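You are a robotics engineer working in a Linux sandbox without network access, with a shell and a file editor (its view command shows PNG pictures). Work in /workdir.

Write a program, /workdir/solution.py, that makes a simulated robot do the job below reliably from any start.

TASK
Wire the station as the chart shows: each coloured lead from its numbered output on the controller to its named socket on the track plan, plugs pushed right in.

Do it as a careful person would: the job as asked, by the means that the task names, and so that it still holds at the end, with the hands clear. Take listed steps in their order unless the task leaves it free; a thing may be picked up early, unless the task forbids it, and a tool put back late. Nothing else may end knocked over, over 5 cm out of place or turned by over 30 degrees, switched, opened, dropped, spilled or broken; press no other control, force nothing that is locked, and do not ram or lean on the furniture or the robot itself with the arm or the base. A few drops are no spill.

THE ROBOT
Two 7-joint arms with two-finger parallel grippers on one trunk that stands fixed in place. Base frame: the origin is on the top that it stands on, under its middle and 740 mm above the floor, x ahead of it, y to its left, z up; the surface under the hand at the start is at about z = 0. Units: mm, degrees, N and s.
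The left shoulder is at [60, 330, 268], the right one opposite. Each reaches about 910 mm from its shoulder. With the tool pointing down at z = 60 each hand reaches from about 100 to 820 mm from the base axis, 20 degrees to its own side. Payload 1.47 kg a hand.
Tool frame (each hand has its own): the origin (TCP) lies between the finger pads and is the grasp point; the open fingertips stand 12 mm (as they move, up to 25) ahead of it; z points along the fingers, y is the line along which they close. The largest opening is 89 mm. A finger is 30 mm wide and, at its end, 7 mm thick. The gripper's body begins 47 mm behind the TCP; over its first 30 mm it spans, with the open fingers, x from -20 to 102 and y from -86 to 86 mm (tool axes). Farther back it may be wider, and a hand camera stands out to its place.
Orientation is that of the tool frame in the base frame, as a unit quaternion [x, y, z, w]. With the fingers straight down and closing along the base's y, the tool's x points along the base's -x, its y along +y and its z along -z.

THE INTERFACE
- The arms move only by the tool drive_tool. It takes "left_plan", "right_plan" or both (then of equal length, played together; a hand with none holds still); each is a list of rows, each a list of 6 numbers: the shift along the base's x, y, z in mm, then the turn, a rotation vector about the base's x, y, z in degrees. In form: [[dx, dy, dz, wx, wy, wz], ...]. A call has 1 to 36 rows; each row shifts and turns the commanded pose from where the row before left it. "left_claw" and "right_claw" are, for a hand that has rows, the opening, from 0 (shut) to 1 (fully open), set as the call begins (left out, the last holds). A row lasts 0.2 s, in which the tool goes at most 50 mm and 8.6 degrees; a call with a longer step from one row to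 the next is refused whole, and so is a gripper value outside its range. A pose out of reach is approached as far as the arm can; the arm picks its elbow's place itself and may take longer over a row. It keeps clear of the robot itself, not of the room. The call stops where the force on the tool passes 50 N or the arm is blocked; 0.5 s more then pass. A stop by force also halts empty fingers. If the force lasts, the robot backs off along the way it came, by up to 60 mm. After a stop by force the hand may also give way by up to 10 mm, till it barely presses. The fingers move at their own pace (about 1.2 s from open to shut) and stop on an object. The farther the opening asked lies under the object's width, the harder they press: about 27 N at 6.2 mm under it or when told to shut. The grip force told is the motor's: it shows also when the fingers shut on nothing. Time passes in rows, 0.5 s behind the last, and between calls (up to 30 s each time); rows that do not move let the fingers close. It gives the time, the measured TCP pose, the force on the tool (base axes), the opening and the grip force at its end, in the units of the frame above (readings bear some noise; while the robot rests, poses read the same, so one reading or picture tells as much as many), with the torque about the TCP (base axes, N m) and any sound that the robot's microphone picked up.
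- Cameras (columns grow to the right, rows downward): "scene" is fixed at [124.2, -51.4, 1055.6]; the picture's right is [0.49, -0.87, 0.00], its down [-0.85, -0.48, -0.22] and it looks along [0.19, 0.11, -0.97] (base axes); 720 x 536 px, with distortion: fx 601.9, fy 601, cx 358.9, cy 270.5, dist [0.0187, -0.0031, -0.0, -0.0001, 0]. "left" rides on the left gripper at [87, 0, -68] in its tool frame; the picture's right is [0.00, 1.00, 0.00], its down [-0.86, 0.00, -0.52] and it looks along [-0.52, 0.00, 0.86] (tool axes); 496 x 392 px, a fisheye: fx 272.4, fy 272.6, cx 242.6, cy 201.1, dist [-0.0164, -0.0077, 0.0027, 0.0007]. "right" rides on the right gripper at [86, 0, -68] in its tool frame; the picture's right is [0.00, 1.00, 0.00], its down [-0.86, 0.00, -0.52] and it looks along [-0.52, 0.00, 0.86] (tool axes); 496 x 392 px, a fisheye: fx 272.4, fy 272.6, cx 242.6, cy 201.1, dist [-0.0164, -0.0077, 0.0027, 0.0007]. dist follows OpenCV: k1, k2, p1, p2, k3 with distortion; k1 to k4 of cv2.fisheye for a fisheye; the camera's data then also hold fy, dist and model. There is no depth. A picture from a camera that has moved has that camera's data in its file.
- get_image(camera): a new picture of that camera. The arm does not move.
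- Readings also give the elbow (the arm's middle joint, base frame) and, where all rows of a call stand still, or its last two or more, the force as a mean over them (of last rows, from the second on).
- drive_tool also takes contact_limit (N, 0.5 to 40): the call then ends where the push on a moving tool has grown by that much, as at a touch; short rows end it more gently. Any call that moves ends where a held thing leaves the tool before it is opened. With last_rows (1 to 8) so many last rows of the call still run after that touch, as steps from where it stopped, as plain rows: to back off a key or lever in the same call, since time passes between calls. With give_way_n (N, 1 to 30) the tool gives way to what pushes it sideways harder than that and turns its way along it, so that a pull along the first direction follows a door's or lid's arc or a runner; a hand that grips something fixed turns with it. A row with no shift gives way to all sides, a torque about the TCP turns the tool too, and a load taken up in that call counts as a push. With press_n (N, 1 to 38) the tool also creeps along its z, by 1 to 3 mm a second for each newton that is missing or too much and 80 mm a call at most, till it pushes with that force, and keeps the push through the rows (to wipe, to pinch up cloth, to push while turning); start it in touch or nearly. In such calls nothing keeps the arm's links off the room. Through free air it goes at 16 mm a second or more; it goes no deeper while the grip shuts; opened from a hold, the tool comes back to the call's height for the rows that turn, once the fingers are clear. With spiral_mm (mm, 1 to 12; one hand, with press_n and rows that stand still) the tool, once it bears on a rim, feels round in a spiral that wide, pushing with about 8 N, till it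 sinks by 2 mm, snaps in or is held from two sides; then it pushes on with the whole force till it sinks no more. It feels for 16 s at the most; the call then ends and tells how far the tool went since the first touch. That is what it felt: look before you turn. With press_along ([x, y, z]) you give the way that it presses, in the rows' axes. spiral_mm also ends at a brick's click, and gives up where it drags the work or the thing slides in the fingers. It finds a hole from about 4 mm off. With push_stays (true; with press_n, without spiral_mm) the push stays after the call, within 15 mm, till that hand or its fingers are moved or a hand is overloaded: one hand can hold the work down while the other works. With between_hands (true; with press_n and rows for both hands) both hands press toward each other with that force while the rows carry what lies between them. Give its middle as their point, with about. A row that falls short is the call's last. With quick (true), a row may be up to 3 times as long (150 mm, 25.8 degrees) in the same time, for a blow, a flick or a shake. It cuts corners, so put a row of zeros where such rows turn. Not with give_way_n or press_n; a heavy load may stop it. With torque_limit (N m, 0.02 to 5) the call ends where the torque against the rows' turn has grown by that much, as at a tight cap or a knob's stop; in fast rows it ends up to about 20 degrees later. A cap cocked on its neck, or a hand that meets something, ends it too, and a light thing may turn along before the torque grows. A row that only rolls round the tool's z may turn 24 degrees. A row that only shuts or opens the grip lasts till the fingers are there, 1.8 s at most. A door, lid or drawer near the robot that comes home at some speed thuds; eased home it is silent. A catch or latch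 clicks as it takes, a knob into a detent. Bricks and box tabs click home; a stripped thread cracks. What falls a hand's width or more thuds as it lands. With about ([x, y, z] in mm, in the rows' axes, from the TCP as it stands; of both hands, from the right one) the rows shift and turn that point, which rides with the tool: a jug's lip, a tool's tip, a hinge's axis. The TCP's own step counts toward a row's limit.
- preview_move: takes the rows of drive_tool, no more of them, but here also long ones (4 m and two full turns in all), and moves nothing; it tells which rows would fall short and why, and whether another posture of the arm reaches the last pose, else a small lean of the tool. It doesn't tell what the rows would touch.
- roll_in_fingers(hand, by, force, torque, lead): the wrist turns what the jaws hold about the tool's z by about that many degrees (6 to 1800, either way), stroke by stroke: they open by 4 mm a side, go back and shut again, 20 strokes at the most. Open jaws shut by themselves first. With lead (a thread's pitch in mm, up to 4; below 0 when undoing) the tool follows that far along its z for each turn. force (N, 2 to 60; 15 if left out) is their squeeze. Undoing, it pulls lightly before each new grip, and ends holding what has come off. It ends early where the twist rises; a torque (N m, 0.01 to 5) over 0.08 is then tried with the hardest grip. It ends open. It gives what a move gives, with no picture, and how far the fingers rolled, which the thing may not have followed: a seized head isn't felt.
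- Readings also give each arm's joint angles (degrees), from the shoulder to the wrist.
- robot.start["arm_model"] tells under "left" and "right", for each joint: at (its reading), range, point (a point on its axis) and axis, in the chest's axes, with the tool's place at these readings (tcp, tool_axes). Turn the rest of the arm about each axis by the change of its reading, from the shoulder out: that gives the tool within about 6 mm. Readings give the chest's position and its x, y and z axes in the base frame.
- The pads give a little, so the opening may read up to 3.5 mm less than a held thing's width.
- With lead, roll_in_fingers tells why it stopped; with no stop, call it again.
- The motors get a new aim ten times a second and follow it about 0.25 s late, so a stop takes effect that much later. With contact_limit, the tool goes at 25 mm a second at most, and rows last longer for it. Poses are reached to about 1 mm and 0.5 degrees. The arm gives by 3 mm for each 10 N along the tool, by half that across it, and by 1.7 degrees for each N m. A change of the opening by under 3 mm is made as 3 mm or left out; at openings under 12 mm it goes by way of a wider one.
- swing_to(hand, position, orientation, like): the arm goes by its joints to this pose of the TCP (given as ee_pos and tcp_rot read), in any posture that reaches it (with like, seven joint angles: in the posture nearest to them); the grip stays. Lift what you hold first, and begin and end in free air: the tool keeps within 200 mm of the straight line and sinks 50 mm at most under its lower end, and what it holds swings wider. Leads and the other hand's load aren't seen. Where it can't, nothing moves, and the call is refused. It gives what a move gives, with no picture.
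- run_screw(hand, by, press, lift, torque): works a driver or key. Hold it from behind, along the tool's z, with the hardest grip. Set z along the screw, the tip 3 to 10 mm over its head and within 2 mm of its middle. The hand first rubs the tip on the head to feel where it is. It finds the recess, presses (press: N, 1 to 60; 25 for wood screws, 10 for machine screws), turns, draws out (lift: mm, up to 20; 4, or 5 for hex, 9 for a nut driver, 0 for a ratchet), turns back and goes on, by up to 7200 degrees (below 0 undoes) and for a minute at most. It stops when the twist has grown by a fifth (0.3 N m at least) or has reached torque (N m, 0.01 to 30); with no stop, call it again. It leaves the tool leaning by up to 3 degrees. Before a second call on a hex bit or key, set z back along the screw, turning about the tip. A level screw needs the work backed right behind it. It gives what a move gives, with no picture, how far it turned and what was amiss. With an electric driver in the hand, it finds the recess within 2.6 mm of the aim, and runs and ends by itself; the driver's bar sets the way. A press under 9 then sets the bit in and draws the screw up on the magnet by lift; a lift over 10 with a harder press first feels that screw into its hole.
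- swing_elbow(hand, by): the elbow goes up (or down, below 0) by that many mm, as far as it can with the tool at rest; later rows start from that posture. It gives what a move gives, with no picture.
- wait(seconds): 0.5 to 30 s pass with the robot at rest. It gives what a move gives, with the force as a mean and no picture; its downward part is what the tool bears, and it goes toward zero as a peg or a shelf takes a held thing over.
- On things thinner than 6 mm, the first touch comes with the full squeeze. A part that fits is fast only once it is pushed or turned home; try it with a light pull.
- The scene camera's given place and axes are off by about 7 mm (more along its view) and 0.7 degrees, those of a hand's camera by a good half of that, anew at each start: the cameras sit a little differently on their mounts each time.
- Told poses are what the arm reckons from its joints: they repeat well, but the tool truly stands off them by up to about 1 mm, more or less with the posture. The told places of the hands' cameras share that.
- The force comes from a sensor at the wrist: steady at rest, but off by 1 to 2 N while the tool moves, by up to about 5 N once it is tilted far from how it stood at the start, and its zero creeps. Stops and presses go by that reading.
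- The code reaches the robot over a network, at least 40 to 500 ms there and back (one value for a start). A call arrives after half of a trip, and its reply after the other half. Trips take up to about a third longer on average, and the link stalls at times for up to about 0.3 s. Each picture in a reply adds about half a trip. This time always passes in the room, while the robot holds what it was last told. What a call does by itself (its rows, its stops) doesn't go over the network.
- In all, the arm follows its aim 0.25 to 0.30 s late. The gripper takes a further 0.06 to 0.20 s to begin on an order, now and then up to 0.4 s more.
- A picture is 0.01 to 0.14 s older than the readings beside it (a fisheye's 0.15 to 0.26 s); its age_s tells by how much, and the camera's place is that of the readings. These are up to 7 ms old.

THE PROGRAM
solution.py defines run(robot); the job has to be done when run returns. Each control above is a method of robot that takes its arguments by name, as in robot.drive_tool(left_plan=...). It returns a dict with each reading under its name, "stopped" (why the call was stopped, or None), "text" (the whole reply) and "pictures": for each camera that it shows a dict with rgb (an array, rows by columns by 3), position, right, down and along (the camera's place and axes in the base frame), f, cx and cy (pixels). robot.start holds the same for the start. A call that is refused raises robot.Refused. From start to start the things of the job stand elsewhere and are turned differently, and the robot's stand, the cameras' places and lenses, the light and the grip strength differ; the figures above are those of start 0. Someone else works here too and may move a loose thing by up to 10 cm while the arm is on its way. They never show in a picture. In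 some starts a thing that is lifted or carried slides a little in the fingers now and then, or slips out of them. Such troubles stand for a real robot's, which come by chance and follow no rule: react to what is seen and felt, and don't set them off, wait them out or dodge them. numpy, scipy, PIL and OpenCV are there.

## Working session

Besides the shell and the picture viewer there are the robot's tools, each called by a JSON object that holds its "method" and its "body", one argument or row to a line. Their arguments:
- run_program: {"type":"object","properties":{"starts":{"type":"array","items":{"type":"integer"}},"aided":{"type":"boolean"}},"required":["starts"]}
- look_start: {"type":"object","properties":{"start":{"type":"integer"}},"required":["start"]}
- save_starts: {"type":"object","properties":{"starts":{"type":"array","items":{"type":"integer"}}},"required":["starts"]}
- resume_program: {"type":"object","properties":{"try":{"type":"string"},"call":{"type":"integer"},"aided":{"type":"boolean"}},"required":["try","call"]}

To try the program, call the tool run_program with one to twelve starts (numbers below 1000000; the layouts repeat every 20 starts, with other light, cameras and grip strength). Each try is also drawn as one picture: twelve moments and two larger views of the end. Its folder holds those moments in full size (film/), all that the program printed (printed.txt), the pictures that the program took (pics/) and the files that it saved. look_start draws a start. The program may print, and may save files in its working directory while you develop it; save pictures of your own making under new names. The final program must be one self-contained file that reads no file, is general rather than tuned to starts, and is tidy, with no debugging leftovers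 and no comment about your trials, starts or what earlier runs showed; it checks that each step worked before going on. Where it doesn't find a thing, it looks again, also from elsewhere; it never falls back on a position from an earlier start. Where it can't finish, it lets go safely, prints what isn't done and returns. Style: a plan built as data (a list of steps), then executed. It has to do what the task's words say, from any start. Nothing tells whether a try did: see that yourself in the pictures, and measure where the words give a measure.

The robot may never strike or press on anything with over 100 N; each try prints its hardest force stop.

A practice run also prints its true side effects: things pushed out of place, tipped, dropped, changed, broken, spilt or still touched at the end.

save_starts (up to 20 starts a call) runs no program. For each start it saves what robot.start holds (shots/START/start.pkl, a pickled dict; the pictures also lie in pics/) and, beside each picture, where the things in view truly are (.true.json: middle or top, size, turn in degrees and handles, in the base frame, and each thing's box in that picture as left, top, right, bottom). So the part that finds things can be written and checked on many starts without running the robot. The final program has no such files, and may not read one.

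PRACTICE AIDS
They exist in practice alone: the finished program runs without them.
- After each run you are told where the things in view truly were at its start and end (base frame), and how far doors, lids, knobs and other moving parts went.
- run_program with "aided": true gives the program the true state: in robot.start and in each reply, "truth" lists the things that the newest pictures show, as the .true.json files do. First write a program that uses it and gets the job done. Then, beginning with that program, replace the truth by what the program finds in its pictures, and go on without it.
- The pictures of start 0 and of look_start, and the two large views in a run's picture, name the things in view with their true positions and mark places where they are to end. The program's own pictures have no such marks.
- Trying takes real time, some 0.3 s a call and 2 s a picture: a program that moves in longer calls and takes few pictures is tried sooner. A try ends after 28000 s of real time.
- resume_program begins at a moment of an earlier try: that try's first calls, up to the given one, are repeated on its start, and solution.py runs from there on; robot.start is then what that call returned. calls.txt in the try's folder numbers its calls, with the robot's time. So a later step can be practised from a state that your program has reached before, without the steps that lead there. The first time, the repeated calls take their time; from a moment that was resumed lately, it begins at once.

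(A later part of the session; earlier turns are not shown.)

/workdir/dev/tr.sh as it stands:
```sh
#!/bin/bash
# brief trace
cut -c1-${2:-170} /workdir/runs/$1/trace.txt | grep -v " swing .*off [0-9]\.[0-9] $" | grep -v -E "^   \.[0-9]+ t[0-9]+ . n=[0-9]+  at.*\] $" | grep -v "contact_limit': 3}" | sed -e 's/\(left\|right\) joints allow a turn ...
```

```bash
cd /workdir; dev/tr.sh 011_start0 | grep -v "look #" | cut -c1-200 | tail -150
```

```text
l 0.12 s42 k0 | r 0.22 s42 k0 | l 0.22 s35 k0 | r 0.34 s35 k0
  close look [-1.7  0.5  0. ] 0.2 0.86
   .79 t118 l n=7 {'contact_limit': 4} at 246.8 -234.0 43.9 err -0.5 -0.2 0.0/0.2 F -0.1 0.3 -0.1 op 21.6 J [55, 36, 7, 106, 60, 44, -123] 
  down to [-0.5 -0.2  0. ] 
  carry yaw 43 cost 0.00
   .85 t127 l n=3 {'contact_limit': 10} at 236.1 -11.7 92.1 err -0.1 0.1 -0.7/0.3 F 0.0 0.2 -0.1 op 12.0 J [85, 14, -4, 127, -36, 69, -34] 
   .87 t132 l n=15 {'contact_limit': 22} at 236.4 -11.9 80.9 err 0.2 -0.1 11.1/0.3 F 0.3 0.8 1.7 op 12.0 J [84, 16, -3, 127, -36, 68, -33] stopped in row 15 (left hand): 
      text:  heard: snap stopped in row 15 (left hand): the force on the tool changed by as much as was ask
  hop (0, 0) short 1.1 [ 0.  -0.2] SNAP
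   .90 t137 l n=4 {'contact_limit': 6} at 216.3 -29.3 110.7 err -0.5 0.9 0.1/0.3 F 0.1 0.3 -0.2 op 23.2 J [86, 14, -1, 124, -34, 73, -34] 
   .92 t140 l n=5 {'contact_limit': 6} at 216.2 -30.0 154.7 err -0.6 0.2 -0.3/0.3 F 0.2 0.5 -0.2 op 23.2 J [85, 10, -1, 122, -33, 79, -37] 
== green WEST
  plug? green 2 [ -5.4 188.6  17.9] yaw 0.2 pitch -0.7  1.00 0.87
  plug? green 2 [ -5.4 221.6  18. ] yaw 0.0 pitch -0.8  1.00 0.85
r 0.15 s42 k0 | l 0.16 s42 k0 | r 0.22 s35 k0 | l 0.23 s35 k0
  close look [-1.2 -0.9  0. ] 0.3 0.87
   .108 t161 r n=7 {'contact_limit': 4} at 271.7 150.6 41.4 err -0.0 0.2 0.9/0.2 F -1.2 -1.2 3.4 op 22.0 J [40, 49, 14, 85, 28, 80, -139] 
  down to [-0.   0.2  0.9] 
  carry yaw -48 cost 0.06
   .114 t174 r n=3 {'contact_limit': 10} at 353.1 60.9 82.9 err 1.2 0.9 -0.2/0.3 F 0.7 -0.2 0.0 op 12.0 J [70, 29, -1, 107, -39, 70, -42] 
   .116 t179 r n=15 {'contact_limit': 22} at 352.3 60.5 69.9 err 0.4 0.5 9.8/0.5 F 0.1 -1.5 2.3 op 12.4 J [70, 31, -1, 107, -39, 70, -40] stopped in row 15 (right hand): 
      text:  heard: snap stopped in row 15 (right hand): the force on the tool changed by as much as was a
  hop (0, 0) short -0.2 [-0.1  0.7] SNAP
   .119 t184 r n=4 {'contact_limit': 6} at 335.0 80.7 99.4 err 0.6 0.2 -0.1/0.4 F 0.7 -0.5 -0.1 op 23.2 J [71, 29, 1, 104, -38, 74, -41] 
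   .121 t187 r n=7 {'contact_limit': 6} at 334.5 80.8 154.9 err 0.1 0.3 -0.1/0.4 F 0.7 -0.1 -0.3 op 23.2 J [71, 24, 1, 102, -36, 80, -45] 
== green output 5
  plug? green 2 [  5.4 220.9  18. ] yaw 331.2 pitch -1.7  1.00 0.87
r 0.09 s35 k0 | r 0.09 s42 k0 | l 0.15 s35 k0 | l 0.17 s42 k0
  close look [-1.8 -0.2  0. ] -0.1 0.89
   .137 t210 r n=7 {'contact_limit': 4} at 280.9 173.1 39.0 err -0.4 0.1 0.0/0.1 F -2.3 -1.0 0.7 op 22.0 J [41, 43, 8, 100, 56, 67, -139] 
  down to [-0.4  0.1  0. ] 
  carry yaw -33 cost 0.00
   .143 t220 r n=3 {'contact_limit': 10} at 230.4 -66.5 93.4 err -0.0 0.4 0.1/0.2 F 0.6 -0.1 -0.2 op 12.0 J [53, -7, 24, 152, -38, 54, -43] 
   .144 t222 r n=15 {'contact_limit': 22} at 230.7 -65.1 89.2 err 0.3 1.8 18.9/0.5 F 0.7 0.0 0.2 op 12.0 J [53, -6, 24, 151, -40, 54, -41] stopped in row 10 (right hand):
  hop (0, 0) short 8.9 [-0.7  1.7] 
   .146 t224 r n=1 {'contact_limit': 10} at 228.3 -66.8 93.4 err 0.0 -1.2 0.1/0.5 F 0.7 0.0 -0.4 op 12.0 J [53, -7, 24, 152, -38, 54, -43] 
   .148 t228 r n=15 {'contact_limit': 22} at 228.2 -64.8 89.1 err -0.1 0.8 18.8/0.2 F -0.4 -1.0 3.2 op 12.0 J [53, -6, 24, 151, -39, 54, -42] stopped in row 9 (right hand
  hop (-2.5, 0) short 8.8 [-3.   0.6] 
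   .150 t230 r n=2 {'contact_limit': 10} at 232.8 -69.5 92.7 err 0.3 -1.2 -0.6/0.2 F 0.5 0.2 -0.6 op 12.0 J [52, -7, 24, 152, -38, 54, -43] 
   .152 t235 r n=15 {'contact_limit': 22} at 232.2 -69.0 79.7 err -0.3 -0.7 9.4/0.6 F 0.4 -0.8 0.6 op 12.0 J [52, -4, 24, 152, -41, 53, -40] stopped in row 15 (right hand
      text:  heard: snap stopped in row 15 (right hand): the force on the tool changed by as much as was a
  hop (2.5, 0) short -0.6 [ 2.6 -0.8] SNAP
   .155 t240 r n=4 {'contact_limit': 6} at 213.1 -56.6 112.1 err 0.5 -0.1 -0.1/0.8 F 0.5 0.0 -0.3 op 23.2 J [55, -9, 26, 150, -34, 58, -45] 
   .157 t243 r n=5 {'contact_limit': 6} at 212.5 -56.2 154.9 err -0.1 0.3 -0.1/0.8 F 0.8 0.0 -0.3 op 23.2 J [56, -16, 25, 148, -29, 64, -51] 
== blue output 1
  plug? blue 2 [ -5.1 255.7  17.8] yaw 0.1 pitch -0.5  1.00 0.86
  plug? blue 2 [ -5.  288.7  17.8] yaw 0.1 pitch -0.3  1.00 0.85
r 0.10 s42 k0 | r 0.13 s35 k0 | l 0.18 s42 k0 | l 0.20 s35 k0
  close look [-1.8 -0.5  0. ] 0.2 0.86
   .173 t267 r n=7 {'contact_limit': 4} at 274.6 218.0 40.7 err 0.1 0.2 0.2/0.1 F -1.0 -1.1 0.7 op 22.0 J [49, 60, 7, 64, 33, 87, -134] 
  down to [0.1 0.2 0.2] 
  carry yaw -3 cost 0.00
   .179 t276 r n=3 {'contact_limit': 10} at 232.5 90.6 93.7 err -0.5 0.3 0.4/0.2 F 0.6 0.1 -0.5 op 12.0 J [87, 12, -4, 133, -58, 50, -49] 
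   .181 t281 r n=15 {'contact_limit': 22} at 232.7 90.5 88.8 err -0.3 0.2 18.5/0.7 F -1.9 -1.6 1.7 op 12.4 J [87, 13, -4, 133, -59, 51, -48] stopped in row 11 (right hand
  hop (0, 0) short 8.5 [-0.3  0.2] 
   .182 t284 r n=14 {'contact_limit': 32} at 233.2 89.5 80.1 err 0.5 -1.0 13.8/0.2 F 0.4 -1.2 0.7 op 12.4 J [86, 13, -3, 133, -60, 49, -47] stopped in row 14 (right hand)
      text:  heard: snap stopped in row 14 (right hand): the force on the tool changed by as much as was a
   harder short -0.2 SNAP
   .185 t289 r n=4 {'contact_limit': 6} at 206.3 91.9 108.9 err -0.2 1.2 -1.0/0.8 F 0.4 0.2 -0.3 op 23.2 J [88, 9, -1, 134, -56, 53, -49] 
   .187 t292 r n=5 {'contact_limit': 6} at 206.2 91.8 154.1 err -0.3 1.1 -0.9/0.8 F 0.6 0.3 -0.7 op 23.2 J [88, 3, 0, 133, -52, 58, -55] 
== blue LOOP
  plug? blue 2 [-13.2 280.1  16.5] yaw 315.3 pitch -1.0  1.00 0.86
r 0.12 s30 k0 | r 0.12 s35 k0 | r 0.12 s42 k0 | l 0.16 s35 k0
  close look [-2.  -0.2  0. ] -0.6 0.87
   .204 t318 r n=7 {'contact_limit': 4} at 260.8 228.9 37.1 err -0.6 0.1 0.5/0.1 F -2.3 -1.2 1.4 op 22.0 J [51, 42, 3, 105, 80, 59, -141] 
  down to [-0.6  0.1  0.5] 
  carry yaw -63 cost 0.01
   .210 t333 r n=3 {'contact_limit': 10} at 392.9 -20.4 82.5 err -1.0 -0.5 -0.7/0.2 F 1.1 -0.3 -0.2 op 12.0 J [72, 20, -18, 119, -24, 58, -48] 
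   .212 t337 r n=15 {'contact_limit': 22} at 393.3 -19.0 78.5 err -0.6 0.9 18.3/0.2 F 1.1 -0.5 1.0 op 12.0 J [71, 21, -18, 119, -24, 58, -47] stopped in row 11 (right han
  hop (0, 0) short 8.3 [-1.1 -0.1] 
   .213 t341 r n=14 {'contact_limit': 32} at 394.8 -20.7 69.4 err 1.5 -1.7 13.2/0.7 F 1.6 -2.9 1.9 op 12.0 J [71, 22, -18, 119, -25, 57, -47] stopped in row 14 (right han
      text:  heard: snap stopped in row 14 (right hand): the force on the tool changed by as much as was a
   harder short -0.8 SNAP
   .216 t345 r n=4 {'contact_limit': 6} at 384.5 -1.2 103.3 err -1.0 1.4 -0.5/1.0 F 0.6 -0.5 -0.2 op 22.8 J [72, 20, -16, 116, -23, 62, -48] 
   .218 t348 r n=6 {'contact_limit': 6} at 384.3 -1.9 154.5 err -1.2 0.7 -0.5/1.0 F 1.0 -0.6 -0.3 op 23.2 J [72, 14, -16, 113, -24, 70, -50] 
== white output 4
  plug? white 2 [ -5.6 322.7  18.3] yaw 0.5 pitch 0.5  0.98 0.81
  plug? white 2 [ -5.5 355.8  18.3] yaw 0.2 pitch 1.2  0.95 0.84
l 0.13 s30 k0 | l 0.16 s42 k0 | l 0.20 s35 k0 | r 0.31 s42 k-10
  close look [-0.4  0.2  0. ] -0.8 0.85
   .234 t370 l n=7 {'contact_limit': 4} at 277.3 283.8 39.2 err 0.1 0.2 0.2/0.3 F 0.1 0.2 0.0 op 22.0 J [-58, 60, 66, 126, -31, 96, -138] 
  down to [0.1 0.2 0.2] 
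  carry yaw 13 cost 0.01
   .240 t380 l n=3 {'contact_limit': 10} at 230.5 -42.8 93.4 err -0.6 0.1 -0.7/0.2 F 0.3 -0.2 -0.1 op 12.0 J [-66, -5, 144, 140, -41, 45, -58] 
   .242 t385 l n=15 {'contact_limit': 22} at 230.8 -43.0 80.5 err -0.3 -0.1 9.4/0.4 F -1.6 -0.4 0.9 op 12.0 J [-72, -7, 149, 140, -42, 43, -56] stopped in row 15 (left ha
      text:  heard: snap stopped in row 15 (left hand): the force on the tool changed by as much as was ask
  hop (0, 0) short -0.6 [-0.3  0. ] SNAP
   .245 t390 l n=4 {'contact_limit': 6} at 211.3 -47.3 114.6 err 0.1 0.3 -0.5/0.5 F 0.3 -0.2 -0.2 op 22.8 J [-68, -1, 149, 139, -40, 50, -57] 
   .247 t392 l n=5 {'contact_limit': 6} at 212.2 -47.3 154.8 err 1.0 0.3 -0.2/0.5 F 0.5 0.2 0.0 op 22.8 J [-66, 4, 149, 137, -40, 57, -60] 
== white EAST
  plug? white 1 [  3.5 196.6  18. ] yaw 6.2 pitch 75.0  0.74 0.72
  plug? white 2 [  3.9 195.4  17.3] yaw 304.1 pitch 1.3  0.94 0.82
l 1.67 s42 k20 | r 1.72 s42 k20
  close look [-0.   0.1  0. ] -0.8 0.83
   .268 t420 l n=7 {'contact_limit': 4} at 277.7 144.7 47.2 err 0.6 -0.5 6.4/0.6 F 1.6 -0.1 1.0 op 28.0 J [-30, 74, 79, 120, -46, 105, -132] stopped in row 6 (left hand):
  down to [ 0.6 -0.5  6.4] stopped
TROUBLE the fingers met something over the plug
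   .271 t424 l n=4 {'contact_limit': 6} at 300.2 127.1 74.6 err -0.5 0.4 0.0/0.5 F 0.3 0.3 -0.1 op 22.8 J [-26, 72, 81, 113, -43, 109, -134] 
   .273 t429 l n=9 {'contact_limit': 6} at 300.2 126.8 155.4 err -0.5 0.1 0.4/0.5 F 0.3 0.3 -0.1 op 22.8 J [-27, 66, 89, 110, -35, 116, -132] 
  plug? white 2 [  4.  195.3  18.4] yaw 303.9 pitch -1.7  0.96 0.82
l 2.11 s42 k30 | r 2.17 s42 k30
  close look [0.1 0.4 0. ] -0.5 0.85
   .285 t443 l n=7 {'contact_limit': 4} at 280.3 147.5 47.3 err 0.1 0.0 6.5/0.4 F 0.1 0.5 0.8 op 30.8 J [-31, 66, 74, 119, -38, 98, -133] stopped in row 6 (left hand): th
  down to [0.1 0.  6.5] stopped
TROUBLE the fingers met something over the plug
   .288 t448 l n=4 {'contact_limit': 6} at 307.1 133.0 73.4 err 0.1 0.1 0.1/0.5 F 0.0 0.1 0.0 op 22.8 J [-27, 65, 75, 112, -35, 103, -134] 
   .290 t452 l n=9 {'contact_limit': 6} at 306.4 132.5 155.3 err -0.6 -0.4 0.3/0.6 F 0.2 0.2 0.0 op 22.8 J [-30, 59, 83, 110, -27, 110, -134] 
  plug? white 2 [  3.9 195.9  17.6] yaw 304.4 pitch -1.2  0.98 0.82
l 1.47 s42 k20 | r 1.53 s42 k20
  close look [ 0.3 -0.1  0. ] 0.0 0.87
   .302 t466 l n=7 {'contact_limit': 4} at 278.6 144.9 48.1 err 0.2 -0.2 7.9/0.2 F 0.4 0.4 0.9 op 28.0 J [-26, 64, 73, 118, -39, 100, -138] stopped in row 5 (left hand): 
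  down to [ 0.2 -0.2  7.9] stopped
TROUBLE the fingers met something over the plug
   .305 t471 l n=4 {'contact_limit': 6} at 302.1 126.4 74.4 err -0.5 0.0 0.2/0.1 F 0.0 0.4 -0.1 op 22.8 J [-22, 64, 74, 111, -37, 105, -139] 
   .307 t475 l n=9 {'contact_limit': 6} at 302.6 126.6 155.2 err -0.0 0.2 0.2/0.1 F 0.1 0.4 -0.3 op 22.8 J [-25, 57, 82, 109, -29, 112, -139] 
  plug? white 2 [  4.5 196.   18. ] yaw 307.8 pitch 0.2  0.90 0.84
l 1.07 s42 k20 | r 1.12 s42 k20
  close look [ 0.5 -0.1  0. ] -0.6 0.86
   .319 t490 l n=7 {'contact_limit': 4} at 279.7 146.6 46.8 err 0.4 0.2 5.7/0.3 F 0.2 0.6 0.6 op 28.0 J [-29, 67, 76, 120, -41, 100, -135] stopped in row 6 (left hand): t
  down to [0.4 0.2 5.7] stopped
TROUBLE the fingers met something over the plug
   .322 t494 l n=4 {'contact_limit': 6} at 304.0 128.8 74.4 err -0.0 -1.0 0.7/0.1 F 0.2 0.4 -0.2 op 22.8 J [-26, 66, 77, 113, -38, 104, -136] 
   .324 t498 l n=9 {'contact_limit': 6} at 303.6 129.3 154.7 err -0.4 -0.5 -0.3/0.1 F 0.4 0.4 -0.2 op 22.8 J [-29, 60, 85, 110, -30, 111, -136] 
  plug? white 2 [  4.2 196.   17.3] yaw 307.8 pitch -1.7  0.93 0.84
l 1.63 s42 k20 | r 1.68 s42 k20
  close look [0.6 0.1 0. ] -0.4 0.85
   .336 t512 l n=7 {'contact_limit': 4} at 279.9 145.8 47.7 err 0.0 -0.4 8.0/0.5 F 0.4 0.6 0.8 op 28.0 J [-29, 72, 77, 118, -42, 104, -132] stopped in row 6 (left hand): 
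  down to [ 0.  -0.4  8. ] stopped
TROUBLE the fingers met something over the plug
   .339 t517 l n=4 {'contact_limit': 6} at 305.4 128.7 73.6 err 0.3 0.1 -0.0/0.6 F 0.4 0.5 -0.1 op 22.8 J [-25, 70, 78, 110, -40, 108, -134] 
   .341 t521 l n=9 {'contact_limit': 6} at 305.3 128.6 154.7 err 0.2 -0.0 -0.3/0.6 F 0.3 0.3 -0.1 op 22.8 J [-27, 64, 86, 108, -32, 115, -133] 
  plug? white 2 [  4.3 196.1  18.2] yaw 307.6 pitch -1.4  0.93 0.84
l 1.29 s42 k20 | r 1.35 s42 k20
  close look [-0.1  0.3  0. ] -0.6 0.85
   .353 t536 l n=7 {'contact_limit': 4} at 279.3 146.1 47.6 err 0.2 -0.2 6.9/0.2 F 0.3 0.8 0.8 op 28.0 J [-29, 72, 77, 118, -43, 104, -132] stopped in row 6 (left hand): 
  down to [ 0.2 -0.2  6.9] stopped
TROUBLE the fingers met something over the plug
   .356 t540 l n=4 {'contact_limit': 6} at 304.3 128.9 73.6 err 0.2 0.2 -0.1/0.1 F 0.3 0.4 -0.1 op 22.8 J [-25, 70, 78, 111, -40, 108, -134] 
   .358 t545 l n=9 {'contact_limit': 6} at 304.0 129.3 155.1 err -0.1 0.6 0.1/0.2 F 0.4 0.4 -0.1 op 22.8 J [-28, 64, 86, 108, -32, 115, -133] 
Traceback (most recent call last):
  File "solution.py", line 1040, in run
    try: _run(robot)
         ~~~~^^^^^^^
  File "solution.py", line 1005, in run
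    job.connect(colour, socket)
    ~~~~~~~~~~~^^^^^^^^^^^^^^^^
  File "solution.py", line 995, in connect
    raise Trouble(f"the {colour} lead is not in {socket}")
<run_path>.Trouble: the white lead is not in EAST
```

View /workdir/runs/011_start17/film.png

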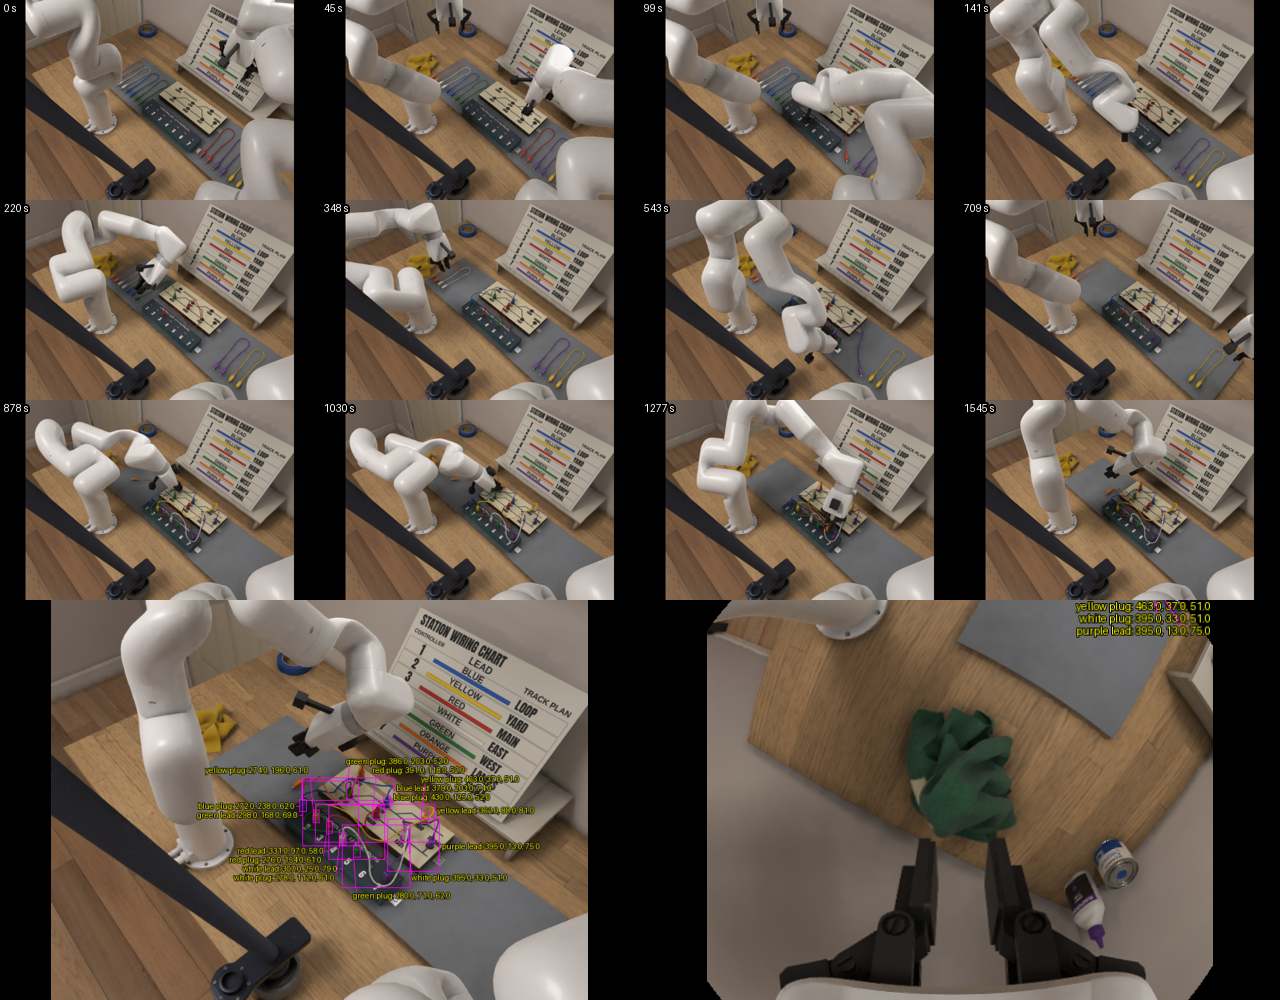

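```bash
cd /workdir; cat > dev/tr2.sh <<'E'
#!/bin/bash
# very brief trace: notes only
grep -v -E "^   \.[0-9]+ " /workdir/runs/$1/trace.txt | grep -v "text:  heard: snap" | cut -c1-${2:-110}
E
chmod +x dev/tr2.sh; dev/tr2.sh 011_start17 | awk '/== red MAIN/{f=1} f' | grep -v "close look\|down to" | head -230; ls -la --time-style=full-iso runs/011_*/trace.txt runs/011_*/calls.txt
```

```text
== red MAIN
  plug? red 2 [  -4.5 -221.6   17.7] yaw -0.2 pitch 0.8  1.00 0.88
  plug? red 2 [  -4.5 -188.6   17.8] yaw -0.7 pitch 1.2  1.00 0.86
r 0.08 s35 k0 | l 0.11 s35 k0 | l 0.23 s42 k0 | r 0.40 s42 k0
  carry yaw 3 cost 0.00
      text: right joints allow a turn about the tool's z of: [240.0, -110.0] heard: snap stopped in row 15 (ri
  hop (0, 0) short 1.6 [0.3 0.3] SNAP
== red output 3
  plug? red 2 [  -5.3 -208.    17.6] yaw 47.5 pitch 5.6  0.99 0.83
l 0.07 s42 k0 | r 0.26 s42 k0 | l 0.34 s35 k0 | r 0.40 s35 k0
  carry yaw 48 cost 0.00
      text: left joints allow a turn about the tool's z of: [140.0, -210.0] heard: snap stopped in row 15 (lef
  hop (0, 0) short 0.7 [0.2 0.3] SNAP
== green WEST
  plug? green 2 [ -5.  222.3  16.9] yaw 0.2 pitch -1.3  1.00 0.87
  plug? green 2 [ -5. 189.  17.] yaw 0.5 pitch -1.2  1.00 0.88
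l 0.27 s42 k0 | l 0.31 s35 k0 | l 1.11 s30 k0
  carry yaw 78 cost 0.17
      text: left joints allow a turn about the tool's z of: [140.0, -210.0] heard: snap stopped in row 15 (lef
  hop (0, 0) short 1.1 [-0.1  0.2] SNAP
== green output 5
  plug? green 2 [ -6.7 219.5  17. ] yaw 347.7 pitch -3.3  1.00 0.86
l 0.15 s42 k0 | l 0.26 s35 k0 | l 1.08 s30 k0
  carry yaw 18 cost 0.04
      text: left joints allow a turn about the tool's z of: [140.0, -210.0] heard: snap stopped in row 13 (lef
  hop (0, 0) short 1.9 [-0.3 -0.1] SNAP
== blue output 1
  plug? blue 2 [ -5.4 289.2  17.4] yaw -0.1 pitch -0.9  1.00 0.85
  plug? blue 2 [ -5.5 256.1  17.1] yaw 0.1 pitch -1.5  1.00 0.85
l 0.47 s35 k0 | l 0.48 s42 k0 | l 1.22 s30 k0
  carry yaw 78 cost 0.33
      text: left joints allow a turn about the tool's z of: [170.0, -200.0] heard: snap stopped in row 14 (lef
  hop (0, 0) short 1.1 [ 0.3 -0.1] SNAP
== blue LOOP
  plug? blue 2 [-15.9 282.7  16. ] yaw 318.8 pitch -2.2  0.98 0.86
l 0.45 s30 k0 | l 0.47 s25 k0 | l 0.58 s42 k0 | l 0.59 s35 k0
  carry yaw 3 cost 0.09
      text: left joints allow a turn about the tool's z of: [100.0, -250.0] heard: snap stopped in row 14 (lef
  hop (0, 0) short -0.1 [1.1 0.5] SNAP
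== white output 4
  plug? white 2 [ -5.2 323.4  17.1] yaw 0.3 pitch 0.1  0.99 0.86
  plug? white 1 [ -4.5 356.5  18. ] yaw 0.5 pitch 0.0  0.88 0.88
l 0.16 s30 k0 | l 0.22 s35 k0 | l 0.39 s42 k0 | l 0.42 s25 k0
  carry yaw 33 cost 0.08
      text: left joints allow a turn about the tool's z of: [140.0, -220.0] heard: snap stopped in row 14 (lef
  hop (0, 0) short 0.4 [0.4 0.2] SNAP
== white EAST
  plug? white 1 [ -5.6 275.1  18. ] yaw 281.2 pitch 0.0  0.84 0.88
  plug? white 2 [ -5.7 274.8  17.3] yaw 281.1 pitch -2.4  0.98 0.83
l 0.81 s42 k0 | l 1.08 s35 k20 | l 1.23 s30 k20 | l 2.23 s25 k30
TROUBLE the fingers met something over the plug
  plug? white 2 [ -3.1 271.6  17.1] yaw 281.2 pitch -1.4  0.95 0.80
l 0.25 s42 k0 | l 0.72 s35 k20 | l 0.90 s30 k20 | l 2.08 s25 k30
  carry yaw -72 cost 0.01
      text: left joints allow a turn about the tool's z of: [210.0, -130.0] heard: snap stopped in row 15 (lef
  hop (0, 0) short 0.2 [ 2.  -0.7] SNAP
== purple output 7
  plug? purple 2 [  -4.1 -258.9   17.9] yaw -0.0 pitch 0.4  1.00 0.86
  plug? purple 2 [  -3.9 -291.7   18.1] yaw 0.0 pitch 0.5  1.00 0.85
l 0.08 s42 k0 | l 0.08 s35 k0 | r 0.14 s42 k0 | r 0.16 s35 k0
  carry yaw 3 cost 0.00
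  hop (0, 0) short 6.3 [ 0.2 -1.5] 
   harder short 0.5 
  hop (-2.5, 0) short 5.3 [-3.5 -0.9] 
   harder short 4.6 
  hop (2.5, 0) short 3.0 [ 3.8 -0.2] 
   harder short 1.2 
  hop (-5, 0) short 4.5 [-5.6 -0.5] 
   harder short -1.2 
  hop (5, 0) short -2.8 [ 7.9 -0.7] 
   harder short -3.0 
  hop (-1.2, 2.2) short -0.8 [-2.2  0.9] 
   harder short -3.4 
  hop (1.2, -2.2) short -3.2 [ 1.2 -1.5] 
   harder short -3.4 
TROUBLE the plug does not go in
  carry yaw 3 cost 0.00
  plug? purple 2 [   7.5 -215.    17.4] yaw 2.3 pitch 1.0  1.00 0.87
  plug? purple 2 [-1.000e-01 -2.772e+02  1.670e+01] yaw 20.5 pitch 0.3  0.96 0.85
r 0.03 s42 k0 | l 0.07 s42 k0 | r 0.10 s35 k0 | l 0.15 s35 k0
  carry yaw 3 cost 0.02
      text: right joints allow a turn about the tool's z of: [320.0, -120.0] heard: snap stopped in row 13 (ri
  hop (0, 0) short 1.2 [ 0.1 -0.8] SNAP
== purple SIGNAL
  plug? purple 2 [  -5.1 -272.5   16.2] yaw 47.6 pitch 0.9  1.00 0.85
l 0.09 s35 k0 | l 0.09 s42 k0 | l 0.09 s30 k0 | r 0.15 s30 k0
  carry yaw 48 cost 0.00
      text: left joints allow a turn about the tool's z of: [130.0, -260.0] heard: snap stopped in row 15 (lef
  hop (0, 0) short 1.2 [0.2 0.4] SNAP
== yellow YARD
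  plug? yellow 2 [  -3.4 -361.7   17.9] yaw -0.3 pitch 0.5  1.00 0.86
  plug? yellow 2 [  -3.3 -328.9   17.8] yaw -0.3 pitch 1.1  1.00 0.84
r 0.06 s35 k0 | r 0.06 s30 k0 | r 0.09 s42 k0 | l 0.14 s35 k0
  carry yaw 18 cost 0.01
      text: right joints allow a turn about the tool's z of: [280.0, -100.0] heard: snap stopped in row 15 (ri
  hop (0, 0) short 1.5 [-0.4  0.3] SNAP
== yellow output 2
TROUBLE the right arm was stopped on its way
  plug? yellow 2 [  55.5 -296.4   17.9] yaw 43.2 pitch -9.5  0.97 0.78
  plug? yellow 2 [  53.9 -296.8   16.8] yaw 41.8 pitch 1.9  0.98 0.84
r 0.41 s35 k0 | l 0.56 s35 k0 | l 0.56 s42 k0 | r 0.57 s30 k0
  carry yaw 33 cost 0.14
      text: right joints allow a turn about the tool's z of: [240.0, -100.0] heard: snap hardest press of base
  hop (0, 0) short 2.4 [0.2 0.3] SNAP
== orange LAMPS
  plug? orange 2 [ -3.1 420.   15.3] yaw -0.2 pitch -2.4  0.97 0.78
  plug? orange 2 [ -3.1 386.4  17.4] yaw 1.0 pitch -10.8  0.90 0.81
l 0.19 s30 k0 | l 0.26 s35 k0 | l 0.43 s42 k0 | l 1.12 s25 k-10
  carry yaw -27 cost 0.04
  hop (0, 0) short 7.2 [ 0.3 -1.2] 
   harder short -0.8 
  hop (-2.5, 0) short -1.6 [-3.  -0.3] 
   harder short -3.7 
  hop (2.5, 0) short -0.8 [ 2.6 -0.3] 
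   harder short -1.4 
  hop (-5, 0) short -3.3 [-4.5 -1.6] 
   harder short -3.6 
  hop (5, 0) short -1.5 [ 5.1 -0.2] 
   harder short -1.8 
  hop (-1.2, 2.2) short 0.1 [-1.2  1.9] 
   harder short -0.5 
  hop (1.2, -2.2) short -0.4 [ 1.7 -2.2] 
   harder short -1.1 
TROUBLE the plug does not go in
  carry yaw -27 cost 0.00
  plug? orange 2 [  8.9 235.4  16. ] yaw 284.3 pitch -5.9  0.99 0.80
  plug? orange 2 [ 70.2 323.3  13.3] yaw 311.2 pitch 2.6  0.95 0.77
l 2.11 s42 k30 | l 2.97 s35 k30
  carry yaw -27 cost 0.24
  hop (0, 0) short 10.7 [-1.2 -0.1] 
  hop (-2.5, 0) short 10.9 [-2.  -0.2] 
  hop (2.5, 0) short 9.4 [ 1.8 -0.9] 
  hop (-5, 0) short 8.1 [-5.7 -0.1] 
   harder short 4.5 
  hop (5, 0) short 2.2 [ 4.7 -1.2] 
   harder short -4.2 
  hop (-1.2, 2.2) short -4.8 [-1.5  2.9] 
   harder short -6.1 
  hop (1.2, -2.2) short -6.1 [ 2.3 -1.4] 
   harder short -6.2 
TROUBLE the plug does not go in
  carry yaw -27 cost 0.13
  plug? orange 2 [ 68.8 324.8  13.4] yaw 312.1 pitch 5.0  0.98 0.78
  plug? orange 2 [ 59.1 203.1  15. ] yaw 283.0 pitch -5.1  0.97 0.79
  plug? orange 1 [ 60.1 202.7  18. ] yaw 283.5 pitch 0.0  0.89 0.84
  plug? orange 2 [ 69.3 323.5  12.7] yaw 313.8 pitch 2.3  0.88 0.79
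l 0.33 s42 k0 | r 1.55 s42 k0 | l 1.81 s35 k10 | r 2.02 s35 k10
  carry yaw -72 cost 0.00
  hop (0, 0) short 7.1 [0.8 0.5] 
      text: left joints allow a turn about the tool's z of: [210.0, -130.0] heard: snap hardest press of base,
   harder short -2.3 SNAP
== orange output 6
  plug? orange 2 [ 94.5 306.   16.1] yaw 305.8 pitch -13.5  0.88 0.77


TROUBLE no way to take the plug
  plug? orange 2 [ 94.1 305.6  13.6] yaw 306.9 pitch 2.7  0.88 0.79
l 1.59 s42 k0
  carry yaw -162 cost 0.38
  hop (0, 0) short 10.6 [0.1 0.3] 
  hop (-2.5, 0) short 10.5 [-3.3 -0.2] 
  hop (2.5, 0) short 10.8 [2.3 0.7] 
  hop (-5, 0) short 10.5 [-5.4  1. ] 
  hop (5, 0) short 10.0 [4.4 0.1] 
  hop (-1.2, 2.2) short 10.5 [-1.7  1.6] 
  hop (1.2, -2.2) short 10.3 [ 1.  -2.5] 
TROUBLE the plug does not go in
  carry yaw -57 cost 0.65
  plug? orange 2 [ 60.1 244.6  15. ] yaw 316.8 pitch 6.7  0.96 0.82
l 0.68 s35 k0 | l 0.70 s30 k0 | l 0.70 s42 k0 | l 1.08 s25 k0
  carry yaw -162 cost 0.65
  hop (0, 0) short 8.1 [-0.5  0.4] 
   harder short 4.1 
  hop (-2.5, 0) short 4.1 [-3.   0.2] 
   harder short 2.4 
  hop (2.5, 0) short 2.0 [2.2 0.3] 
   harder short 1.8 
  hop (-5, 0) short 1.8 [-6.4  1. ] 
   harder short 1.5 
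  hop (5, 0) short 1.3 [ 3.5 -0.9] 
   harder short -3.4 
  hop (-1.2, 2.2) short 1.9 [-0.7  3.6] 
   harder short 1.1 
  hop (1.2, -2.2) short -0.9 [ 2.3 -1.5] 
   harder short -3.6 
TROUBLE the plug does not go in
  carry yaw -57 cost 1.02
  plug? orange 2 [ 21.9 198.7  22.3] yaw 324.7 pitch 46.2  0.85 0.78
l 0.40 s30 k0 | l 0.43 s35 k0 | l 0.52 s25 k0 | l 0.54 s42 k0
TROUBLE the fingers did not close on the plug
  plug? orange 2 [ 25.6 190.6  30.7] yaw 92.1 pitch 72.9  0.73 0.59
l 0.23 s42 k90 | l 0.41 s35 k0 | l 0.54 s30 k0 | r 0.57 s35 k0
TROUBLE the orange plug is no longer where it was
  plug? orange 2 [ 24.1 192.3  33.1] yaw 94.3 pitch 74.8  0.72 0.58
l 0.08 s42 k90 | l 0.11 s35 k0 | l 0.16 s30 k0 | l 0.26 s25 k0
  carry yaw -162 cost 0.00
  hop (0, 0) short 5.8 [-4.   2.3] 
   harder short -4.1 
  hop (-2.5, 0) short -4.3 [-2.9  0.2] 
   harder short -4.4 
  hop (2.5, 0) short -4.5 [2.3 0.4] 
   harder short -4.5 
  hop (-5, 0) short -4.3 [-5.   1.3] 
   harder short -4.3 
  hop (5, 0) short -4.6 [5.  0.5] 
   harder short -4.7 
  hop (-1.2, 2.2) short -4.5 [-1.5  2.9] 
   harder short -4.5 
  hop (1.2, -2.2) short -4.4 [ 1.2 -1.5] 
   harder short -4.5 
TROUBLE the plug does not go in
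  carry yaw -57 cost 0.73
Traceback (most recent call last):
  File "solution.py", line 1040, in run
    try: _run(robot)
         ~~~~^^^^^^^
  File "solution.py", line 1005, in run
    job.connect(colour, socket)
    ~~~~~~~~~~~^^^^^^^^^^^^^^^^
  File "solution.py", line 995, in connect
    raise Trouble(f"the {colour} lead is not in {socket}")
<run_path>.Trouble: the orange lead is not in output 6

-rw-r--r-- 1 agent agent   7798 1970-01-01 00:00:00.000000000 +0000 runs/011_start0/calls.txt
-rw-r--r-- 1 agent agent  41842 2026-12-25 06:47:22.558810877 +0000 runs/011_start0/trace.txt
-rw-r--r-- 1 agent agent  18940 1970-01-01 00:00:00.000000000 +0000 runs/011_start17/calls.txt
-rw-r--r-- 1 agent agent 106187 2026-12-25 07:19:50.506904002 +0000 runs/011_start17/trace.txt
-rw-r--r-- 1 agent agent  10384 1970-01-01 00:00:00.000000000 +0000 runs/011_start7/calls.txt
-rw-r--r-- 1 agent agent  48155 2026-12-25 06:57:43.846840579 +0000 runs/011_start7/trace.txt
```

```bash
cd /workdir; nproc; free -g | head -2; awk '/== purple output 7/{f=1} f' runs/011_start17/trace.txt | cut -c1-190 | sed -n 14,50p | grep -v "joints allow"; echo; awk '/== yellow output 2/{f=1} f' runs/011_start17/trace.txt | cut -c1-290 | head -8; grep -m2 "hardest press" runs/011_start17/trace.txt | cut -c1-400; grep -n "== orange LAMPS" -A36 runs/011_start17/trace.txt | grep "look #"
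```

```text
2
               total        used        free      shared  buff/cache   available
Mem:               3           0           3           0           0           3
   .286 t495 l swing at 443.1 161.2 279.3 J [6, 3, 10, 104, 13, 92, -136] off 3.3 
   .287 t497 l swing at 308.0 -145.7 154.7 J [36, 42, 16, 78, 26, 92, -132] off 2.2 
   .288 t498 l n=2  at 309.3 -145.0 95.7 err 0.0 0.1 -0.3/0.2 F 0.0 0.1 0.1 op 44.7 J [36, 46, 16, 80, 25, 87, -135] 
   .289 l look #66
  close look [-3.8  0.4  0. ] -0.6 0.85
   .290 t501 l n=1  at 305.5 -144.4 85.9 err 0.1 0.5 -0.1/0.2 F -0.2 0.1 0.4 op 22.1 J [36, 47, 16, 80, 25, 86, -136] 
   .291 t502 l n=2  at 305.7 -144.9 54.9 err 0.3 0.0 -0.1/0.2 F 0.1 -0.1 0.5 op 22.1 J [37, 50, 16, 80, 24, 83, -137] 
   .292 t504 l n=7 {'contact_limit': 4} at 305.3 -144.3 41.5 err -0.1 0.6 0.5/0.2 F -0.2 0.0 0.4 op 22.1 J [37, 52, 16, 80, 24, 82, -138] 
  down to [-0.1  0.6  0.5] 
   .293 t506 l n=1  at 305.3 -144.3 41.7 err -0.1 0.6 0.7/0.2 F -0.2 0.1 0.3 op 12.0 J [37, 52, 16, 80, 24, 82, -138] 
  carry yaw 3 cost 0.00
   .294 t511 l n=20  at 263.4 -14.1 155.1 err 0.2 0.6 0.1/0.2 F -0.2 0.5 0.6 op 12.0 J [48, -10, 28, 147, -53, 48, -61] 
   .295 l look #67
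   .296 t513 l n=3  at 263.3 -14.4 105.0 err 0.1 0.3 -0.1/0.2 F -0.1 0.3 0.6 op 12.0 J [47, -1, 29, 147, -64, 46, -49] 
   .297 l look #68
   .298 t515 l n=3 {'contact_limit': 10} at 263.3 -14.3 93.0 err 0.1 0.4 -0.1/0.2 F 0.0 0.3 0.5 op 12.0 J [47, 1, 29, 147, -67, 46, -46] 
   .299 t518 l n=15 {'contact_limit': 22} at 263.5 -16.2 86.4 err 0.3 -1.5 16.3/0.7 F -0.9 0.7 2.7 op 12.5 J [47, 3, 30, 146, -69, 47, -44] stopped in row 13 (left hand): the force on the to
  hop (0, 0) short 6.3 [ 0.2 -1.5] 
   .300 t522 l n=13 {'contact_limit': 32} at 264.3 -15.0 80.6 err 0.8 1.2 14.5/1.7 F -0.6 1.1 3.9 op 12.0 J [47, 5, 30, 146, -70, 49, -42] stopped in row 13 (left hand): the force on the too
   harder short 0.5 
   .301 t524 l n=3  at 265.1 -15.2 93.4 err 0.8 -0.2 -0.7/0.3 F 0.3 0.3 1.1 op 12.0 J [46, 1, 29, 147, -67, 46, -47] 
   .302 t525 l n=1 {'contact_limit': 10} at 261.4 -14.9 92.3 err 0.7 -0.1 -0.8/0.3 F 0.1 0.1 0.5 op 12.0 J [47, 1, 30, 147, -67, 46, -46] 
   .303 t526 l n=2  at 260.0 -15.1 93.2 err -0.0 -0.4 -0.8/0.3 F -0.4 0.4 0.5 op 12.0 J [47, 1, 30, 147, -66, 46, -46] 
   .304 t529 l n=15 {'contact_limit': 22} at 259.8 -15.8 85.4 err -0.9 -1.0 15.3/0.4 F -0.4 0.6 1.5 op 12.0 J [47, 3, 30, 146, -68, 47, -44] stopped in row 12 (left hand): the force on the t
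  hop (-2.5, 0) short 5.3 [-3.5 -0.9] 
   .305 t532 l n=12 {'contact_limit': 32} at 260.0 -15.6 84.7 err 0.2 0.2 18.6/0.5 F -0.2 0.6 1.6 op 12.5 J [47, 3, 30, 146, -68, 47, -44] stopped in row 10 (left hand): the force on the too
   harder short 4.6 
   .306 t534 l n=3  at 260.2 -15.0 93.9 err 0.2 0.6 -0.2/0.8 F 0.0 0.3 0.3 op 12.0 J [46, 1, 30, 147, -66, 46, -47] 
   .307 t535 l n=2 {'contact_limit': 10} at 265.7 -14.1 92.5 err -0.0 0.4 -0.6/0.7 F -0.3 0.7 0.7 op 12.0 J [46, 1, 29, 147, -66, 45, -47] 
   .308 t536 l n=2  at 266.2 -14.0 93.7 err 0.5 1.0 -0.1/0.8 F -0.2 0.7 0.3 op 12.0 J [46, 1, 29, 147, -66, 45, -47] 
   .309 t540 l n=15 {'contact_limit': 22} at 267.0 -14.7 83.1 err 1.3 -0.2 13.0/0.2 F 0.4 1.6 3.7 op 12.0 J [46, 3, 29, 146, -69, 46, -44] stopped in row 14 (left hand): the force on the too
  hop (2.5, 0) short 3.0 [ 3.8 -0.2] 
   .310 t543 l n=11 {'contact_limit': 32} at 266.5 -14.9 81.3 err -0.5 -0.2 15.2/0.5 F -0.3 2.1 3.7 op 12.0 J [46, 4, 30, 146, -70, 47, -43] stopped in row 11 (left hand): the force on the t
   harder short 1.2 
   .311 t544 l n=3  at 265.9 -14.6 93.5 err -0.6 0.3 -0.6/1.0 F -0.2 0.7 0.3 op 12.0 J [46, 1, 30, 147, -66, 45, -48] 
   .312 t546 l n=2 {'contact_limit': 10} at 257.3 -14.8 92.4 err -0.9 0.2 -0.7/0.9 F 0.1 0.3 0.7 op 12.0 J [46, 1, 30, 147, -65, 46, -47] 
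   .313 t547 l n=2  at 258.9 -14.7 93.2 err -0.2 0.4 -0.7/1.0 F -0.1 0.6 0.5 op 12.0 J [46, 1, 30, 147, -65, 46, -48] 

== yellow output 2
   .421 t748 r swing at 387.9 -107.5 150.8 J [113, -36, -74, 138, -43, 59, -104] off 2.0 
   .422 t750 r swing at 373.3 -222.2 141.6 J [96, -54, -75, 140, -40, 74, -103] off 1.8 
   .423 t751 r n=1  at 373.0 -221.9 141.6 err -0.2 0.2 -0.2/0.2 F 0.2 -0.3 -1.1 op 22.9 J [96, -53, -75, 140, -40, 74, -102] 
   .424 r look #88
   .425 t754 r swing at 378.9 -244.6 141.4 J [93, -49, -75, 139, -38, 74, -114] off 25.0 stopped (right hand): the arm was blocked; the commanded pose is now the measured one
TROUBLE the right arm was stopped on its way
   .426 t755 r swing at 373.3 -222.5 142.0 J [94, -49, -75, 140, -36, 71, -106] off 1.9 
      text: right joints allow a turn about the tool's z of: [240.0, -100.0] heard: snap hardest press of base, trunk or arm so far: 36 N stops so far: 1 stopped in row 15 (right hand): the force on the tool changed by as much as was asked; the commanded pose now lies on the row's line, as far along as the tool got
      text: left joints allow a turn about the tool's z of: [210.0, -130.0] heard: snap hardest press of base, trunk or arm so far: 36 N stops so far: 1 stopped in row 14 (left hand): the force on the tool changed by as much as was asked; the commanded pose now lies on the row's line, as far along as the tool got
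612-   .464 l look #97
615-   .467 l look #98
624-   .473 l look #99
633-   .479 l look #100
635-   .481 l look #101
```

```bash
cd /workdir; dev/tr2.sh 011_start7 | awk '/== red MAIN/{f=1} f' | grep -v "close look\|down to\|joints allow" | grep -v "plug? .* 1.00 0.8" | head -90
```

```text
== red MAIN
r 0.13 s35 k0 | l 0.15 s35 k0 | l 0.25 s42 k0 | r 0.28 s42 k0
  carry yaw -0 cost 0.00
  hop (0, 0) short 10.0 [-0.7  1.7] 
  hop (-2.5, 0) short 1.1 [-1.8  0.7] SNAP
== red output 3
r 0.07 s42 k0 | l 0.12 s42 k0 | r 0.15 s35 k0 | l 0.19 s35 k0
  carry yaw 90 cost 0.06
  hop (0, 0) short 0.6 [1.5 1.3] SNAP
== green WEST
r 0.22 s35 k0 | l 0.27 s35 k0 | l 0.28 s42 k0 | r 0.90 s30 k0
  carry yaw -0 cost 0.00
  hop (0, 0) short 1.3 [-0.7  1.2] SNAP
== green output 5
r 0.14 s35 k0 | r 0.18 s42 k0 | l 0.22 s35 k0 | l 0.32 s42 k0
  carry yaw -45 cost 0.02
  hop (0, 0) short 73.9 [-90.7 113.7] 
  hop (-2.5, 0) short 73.9 [-90.7 113.7] 
  hop (2.5, 0) short 73.9 [-90.7 113.7] 
  hop (-5, 0) short 73.9 [-90.7 113.7] 
  hop (5, 0) short 73.9 [-90.7 113.7] 
  hop (-1.2, 2.2) short 73.9 [-90.7 113.7] 
  hop (1.2, -2.2) short 73.9 [-90.7 113.7] 
TROUBLE the plug does not go in
  carry yaw -60 cost 0.09
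  plug? green 2 [ 53.2 252.7  22.3] yaw 312.6 pitch 6.8  0.95 0.82
r 0.14 s25 k0 | r 0.14 s30 k0 | r 0.14 s35 k0 | r 0.16 s42 k0
  carry yaw -45 cost 0.00
  hop (0, 0) short 0.9 [ 0.6 -0.2] SNAP
== blue output 1
l 0.82 s35 k0 | l 0.91 s42 k0 | l 1.40 s30 k0 | r 1.87 s30 k-10
  carry yaw 60 cost 0.69
  hop (0, 0) short -0.2 [-0.3 -0.5] SNAP
== blue LOOP
l 0.12 s30 k0 | r 0.15 s30 k0 | r 0.16 s35 k0 | r 0.17 s42 k0
TROUBLE the fingers met something over the plug
l 0.10 s30 k0 | l 0.13 s25 k0 | r 0.15 s30 k0 | r 0.16 s35 k0
  carry yaw 0 cost 0.12
  hop (0, 0) short 1.8 [ 0.  -0.9] SNAP
== white output 4
  plug? white 2 [ -5.6 355.4  17.9] yaw 0.1 pitch -1.4  0.98 0.72
  plug? white 2 [ -5.6 322.1  18.3] yaw 0.3 pitch -2.6  0.98 0.79
l 0.55 s30 k0 | l 0.63 s35 k0 | l 0.64 s42 k0 | l 1.16 s25 k0
  carry yaw -15 cost 0.47
  hop (0, 0) short -0.2 [-1.  -0.7] SNAP
== white EAST
  plug? white 1 [  1.1 260.   18. ] yaw 285.5 pitch 0.0  0.90 0.89
  plug? white 2 [  1.1 259.8  17.1] yaw 285.2 pitch -3.0  0.99 0.84
l 0.22 s42 k10 | r 0.33 s42 k10 | l 0.73 s35 k20 | r 0.82 s35 k20
TROUBLE the white plug is no longer where it was
  plug? white 2 [  1.2 259.9  17.1] yaw 284.5 pitch -7.7  0.99 0.83
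l 0.72 s42 k10 | r 0.81 s42 k10 | l 1.42 s35 k20 | r 1.50 s35 k20
TROUBLE the white plug is no longer where it was
  plug? white 2 [  1.  259.7  16. ] yaw 285.5 pitch 1.0  0.99 0.84
l 0.19 s42 k0 | r 0.22 s42 k0 | l 0.26 s35 k10 | r 0.36 s35 k10
TROUBLE the white plug is no longer where it was
  plug? white 2 [  1.1 259.6  18. ] yaw 284.4 pitch -11.4  0.97 0.78
l 0.89 s42 k20 | r 0.97 s42 k20 | l 2.01 s35 k30 | r 2.09 s35 k30
TROUBLE the white plug is no longer where it was
l 0.07 s30 k0 | l 0.08 s35 k0 | r 0.19 s42 k0 | r 0.19 s35 k0
TROUBLE the white plug is no longer where it was
l 0.53 s42 k10 | r 0.62 s42 k10 | l 1.21 s35 k20 | r 1.30 s35 k20
TROUBLE the white plug is no longer where it was
Traceback (most recent call last):
  File "solution.py", line 1040, in run
    try: _run(robot)
         ~~~~^^^^^^^
  File "solution.py", line 1005, in run
    job.connect(colour, socket)
    ~~~~~~~~~~~^^^^^^^^^^^^^^^^
  File "solution.py", line 995, in connect
    raise Trouble(f"the {colour} lead is not in {socket}")
<run_path>.Trouble: the white lead is not in EAST
```

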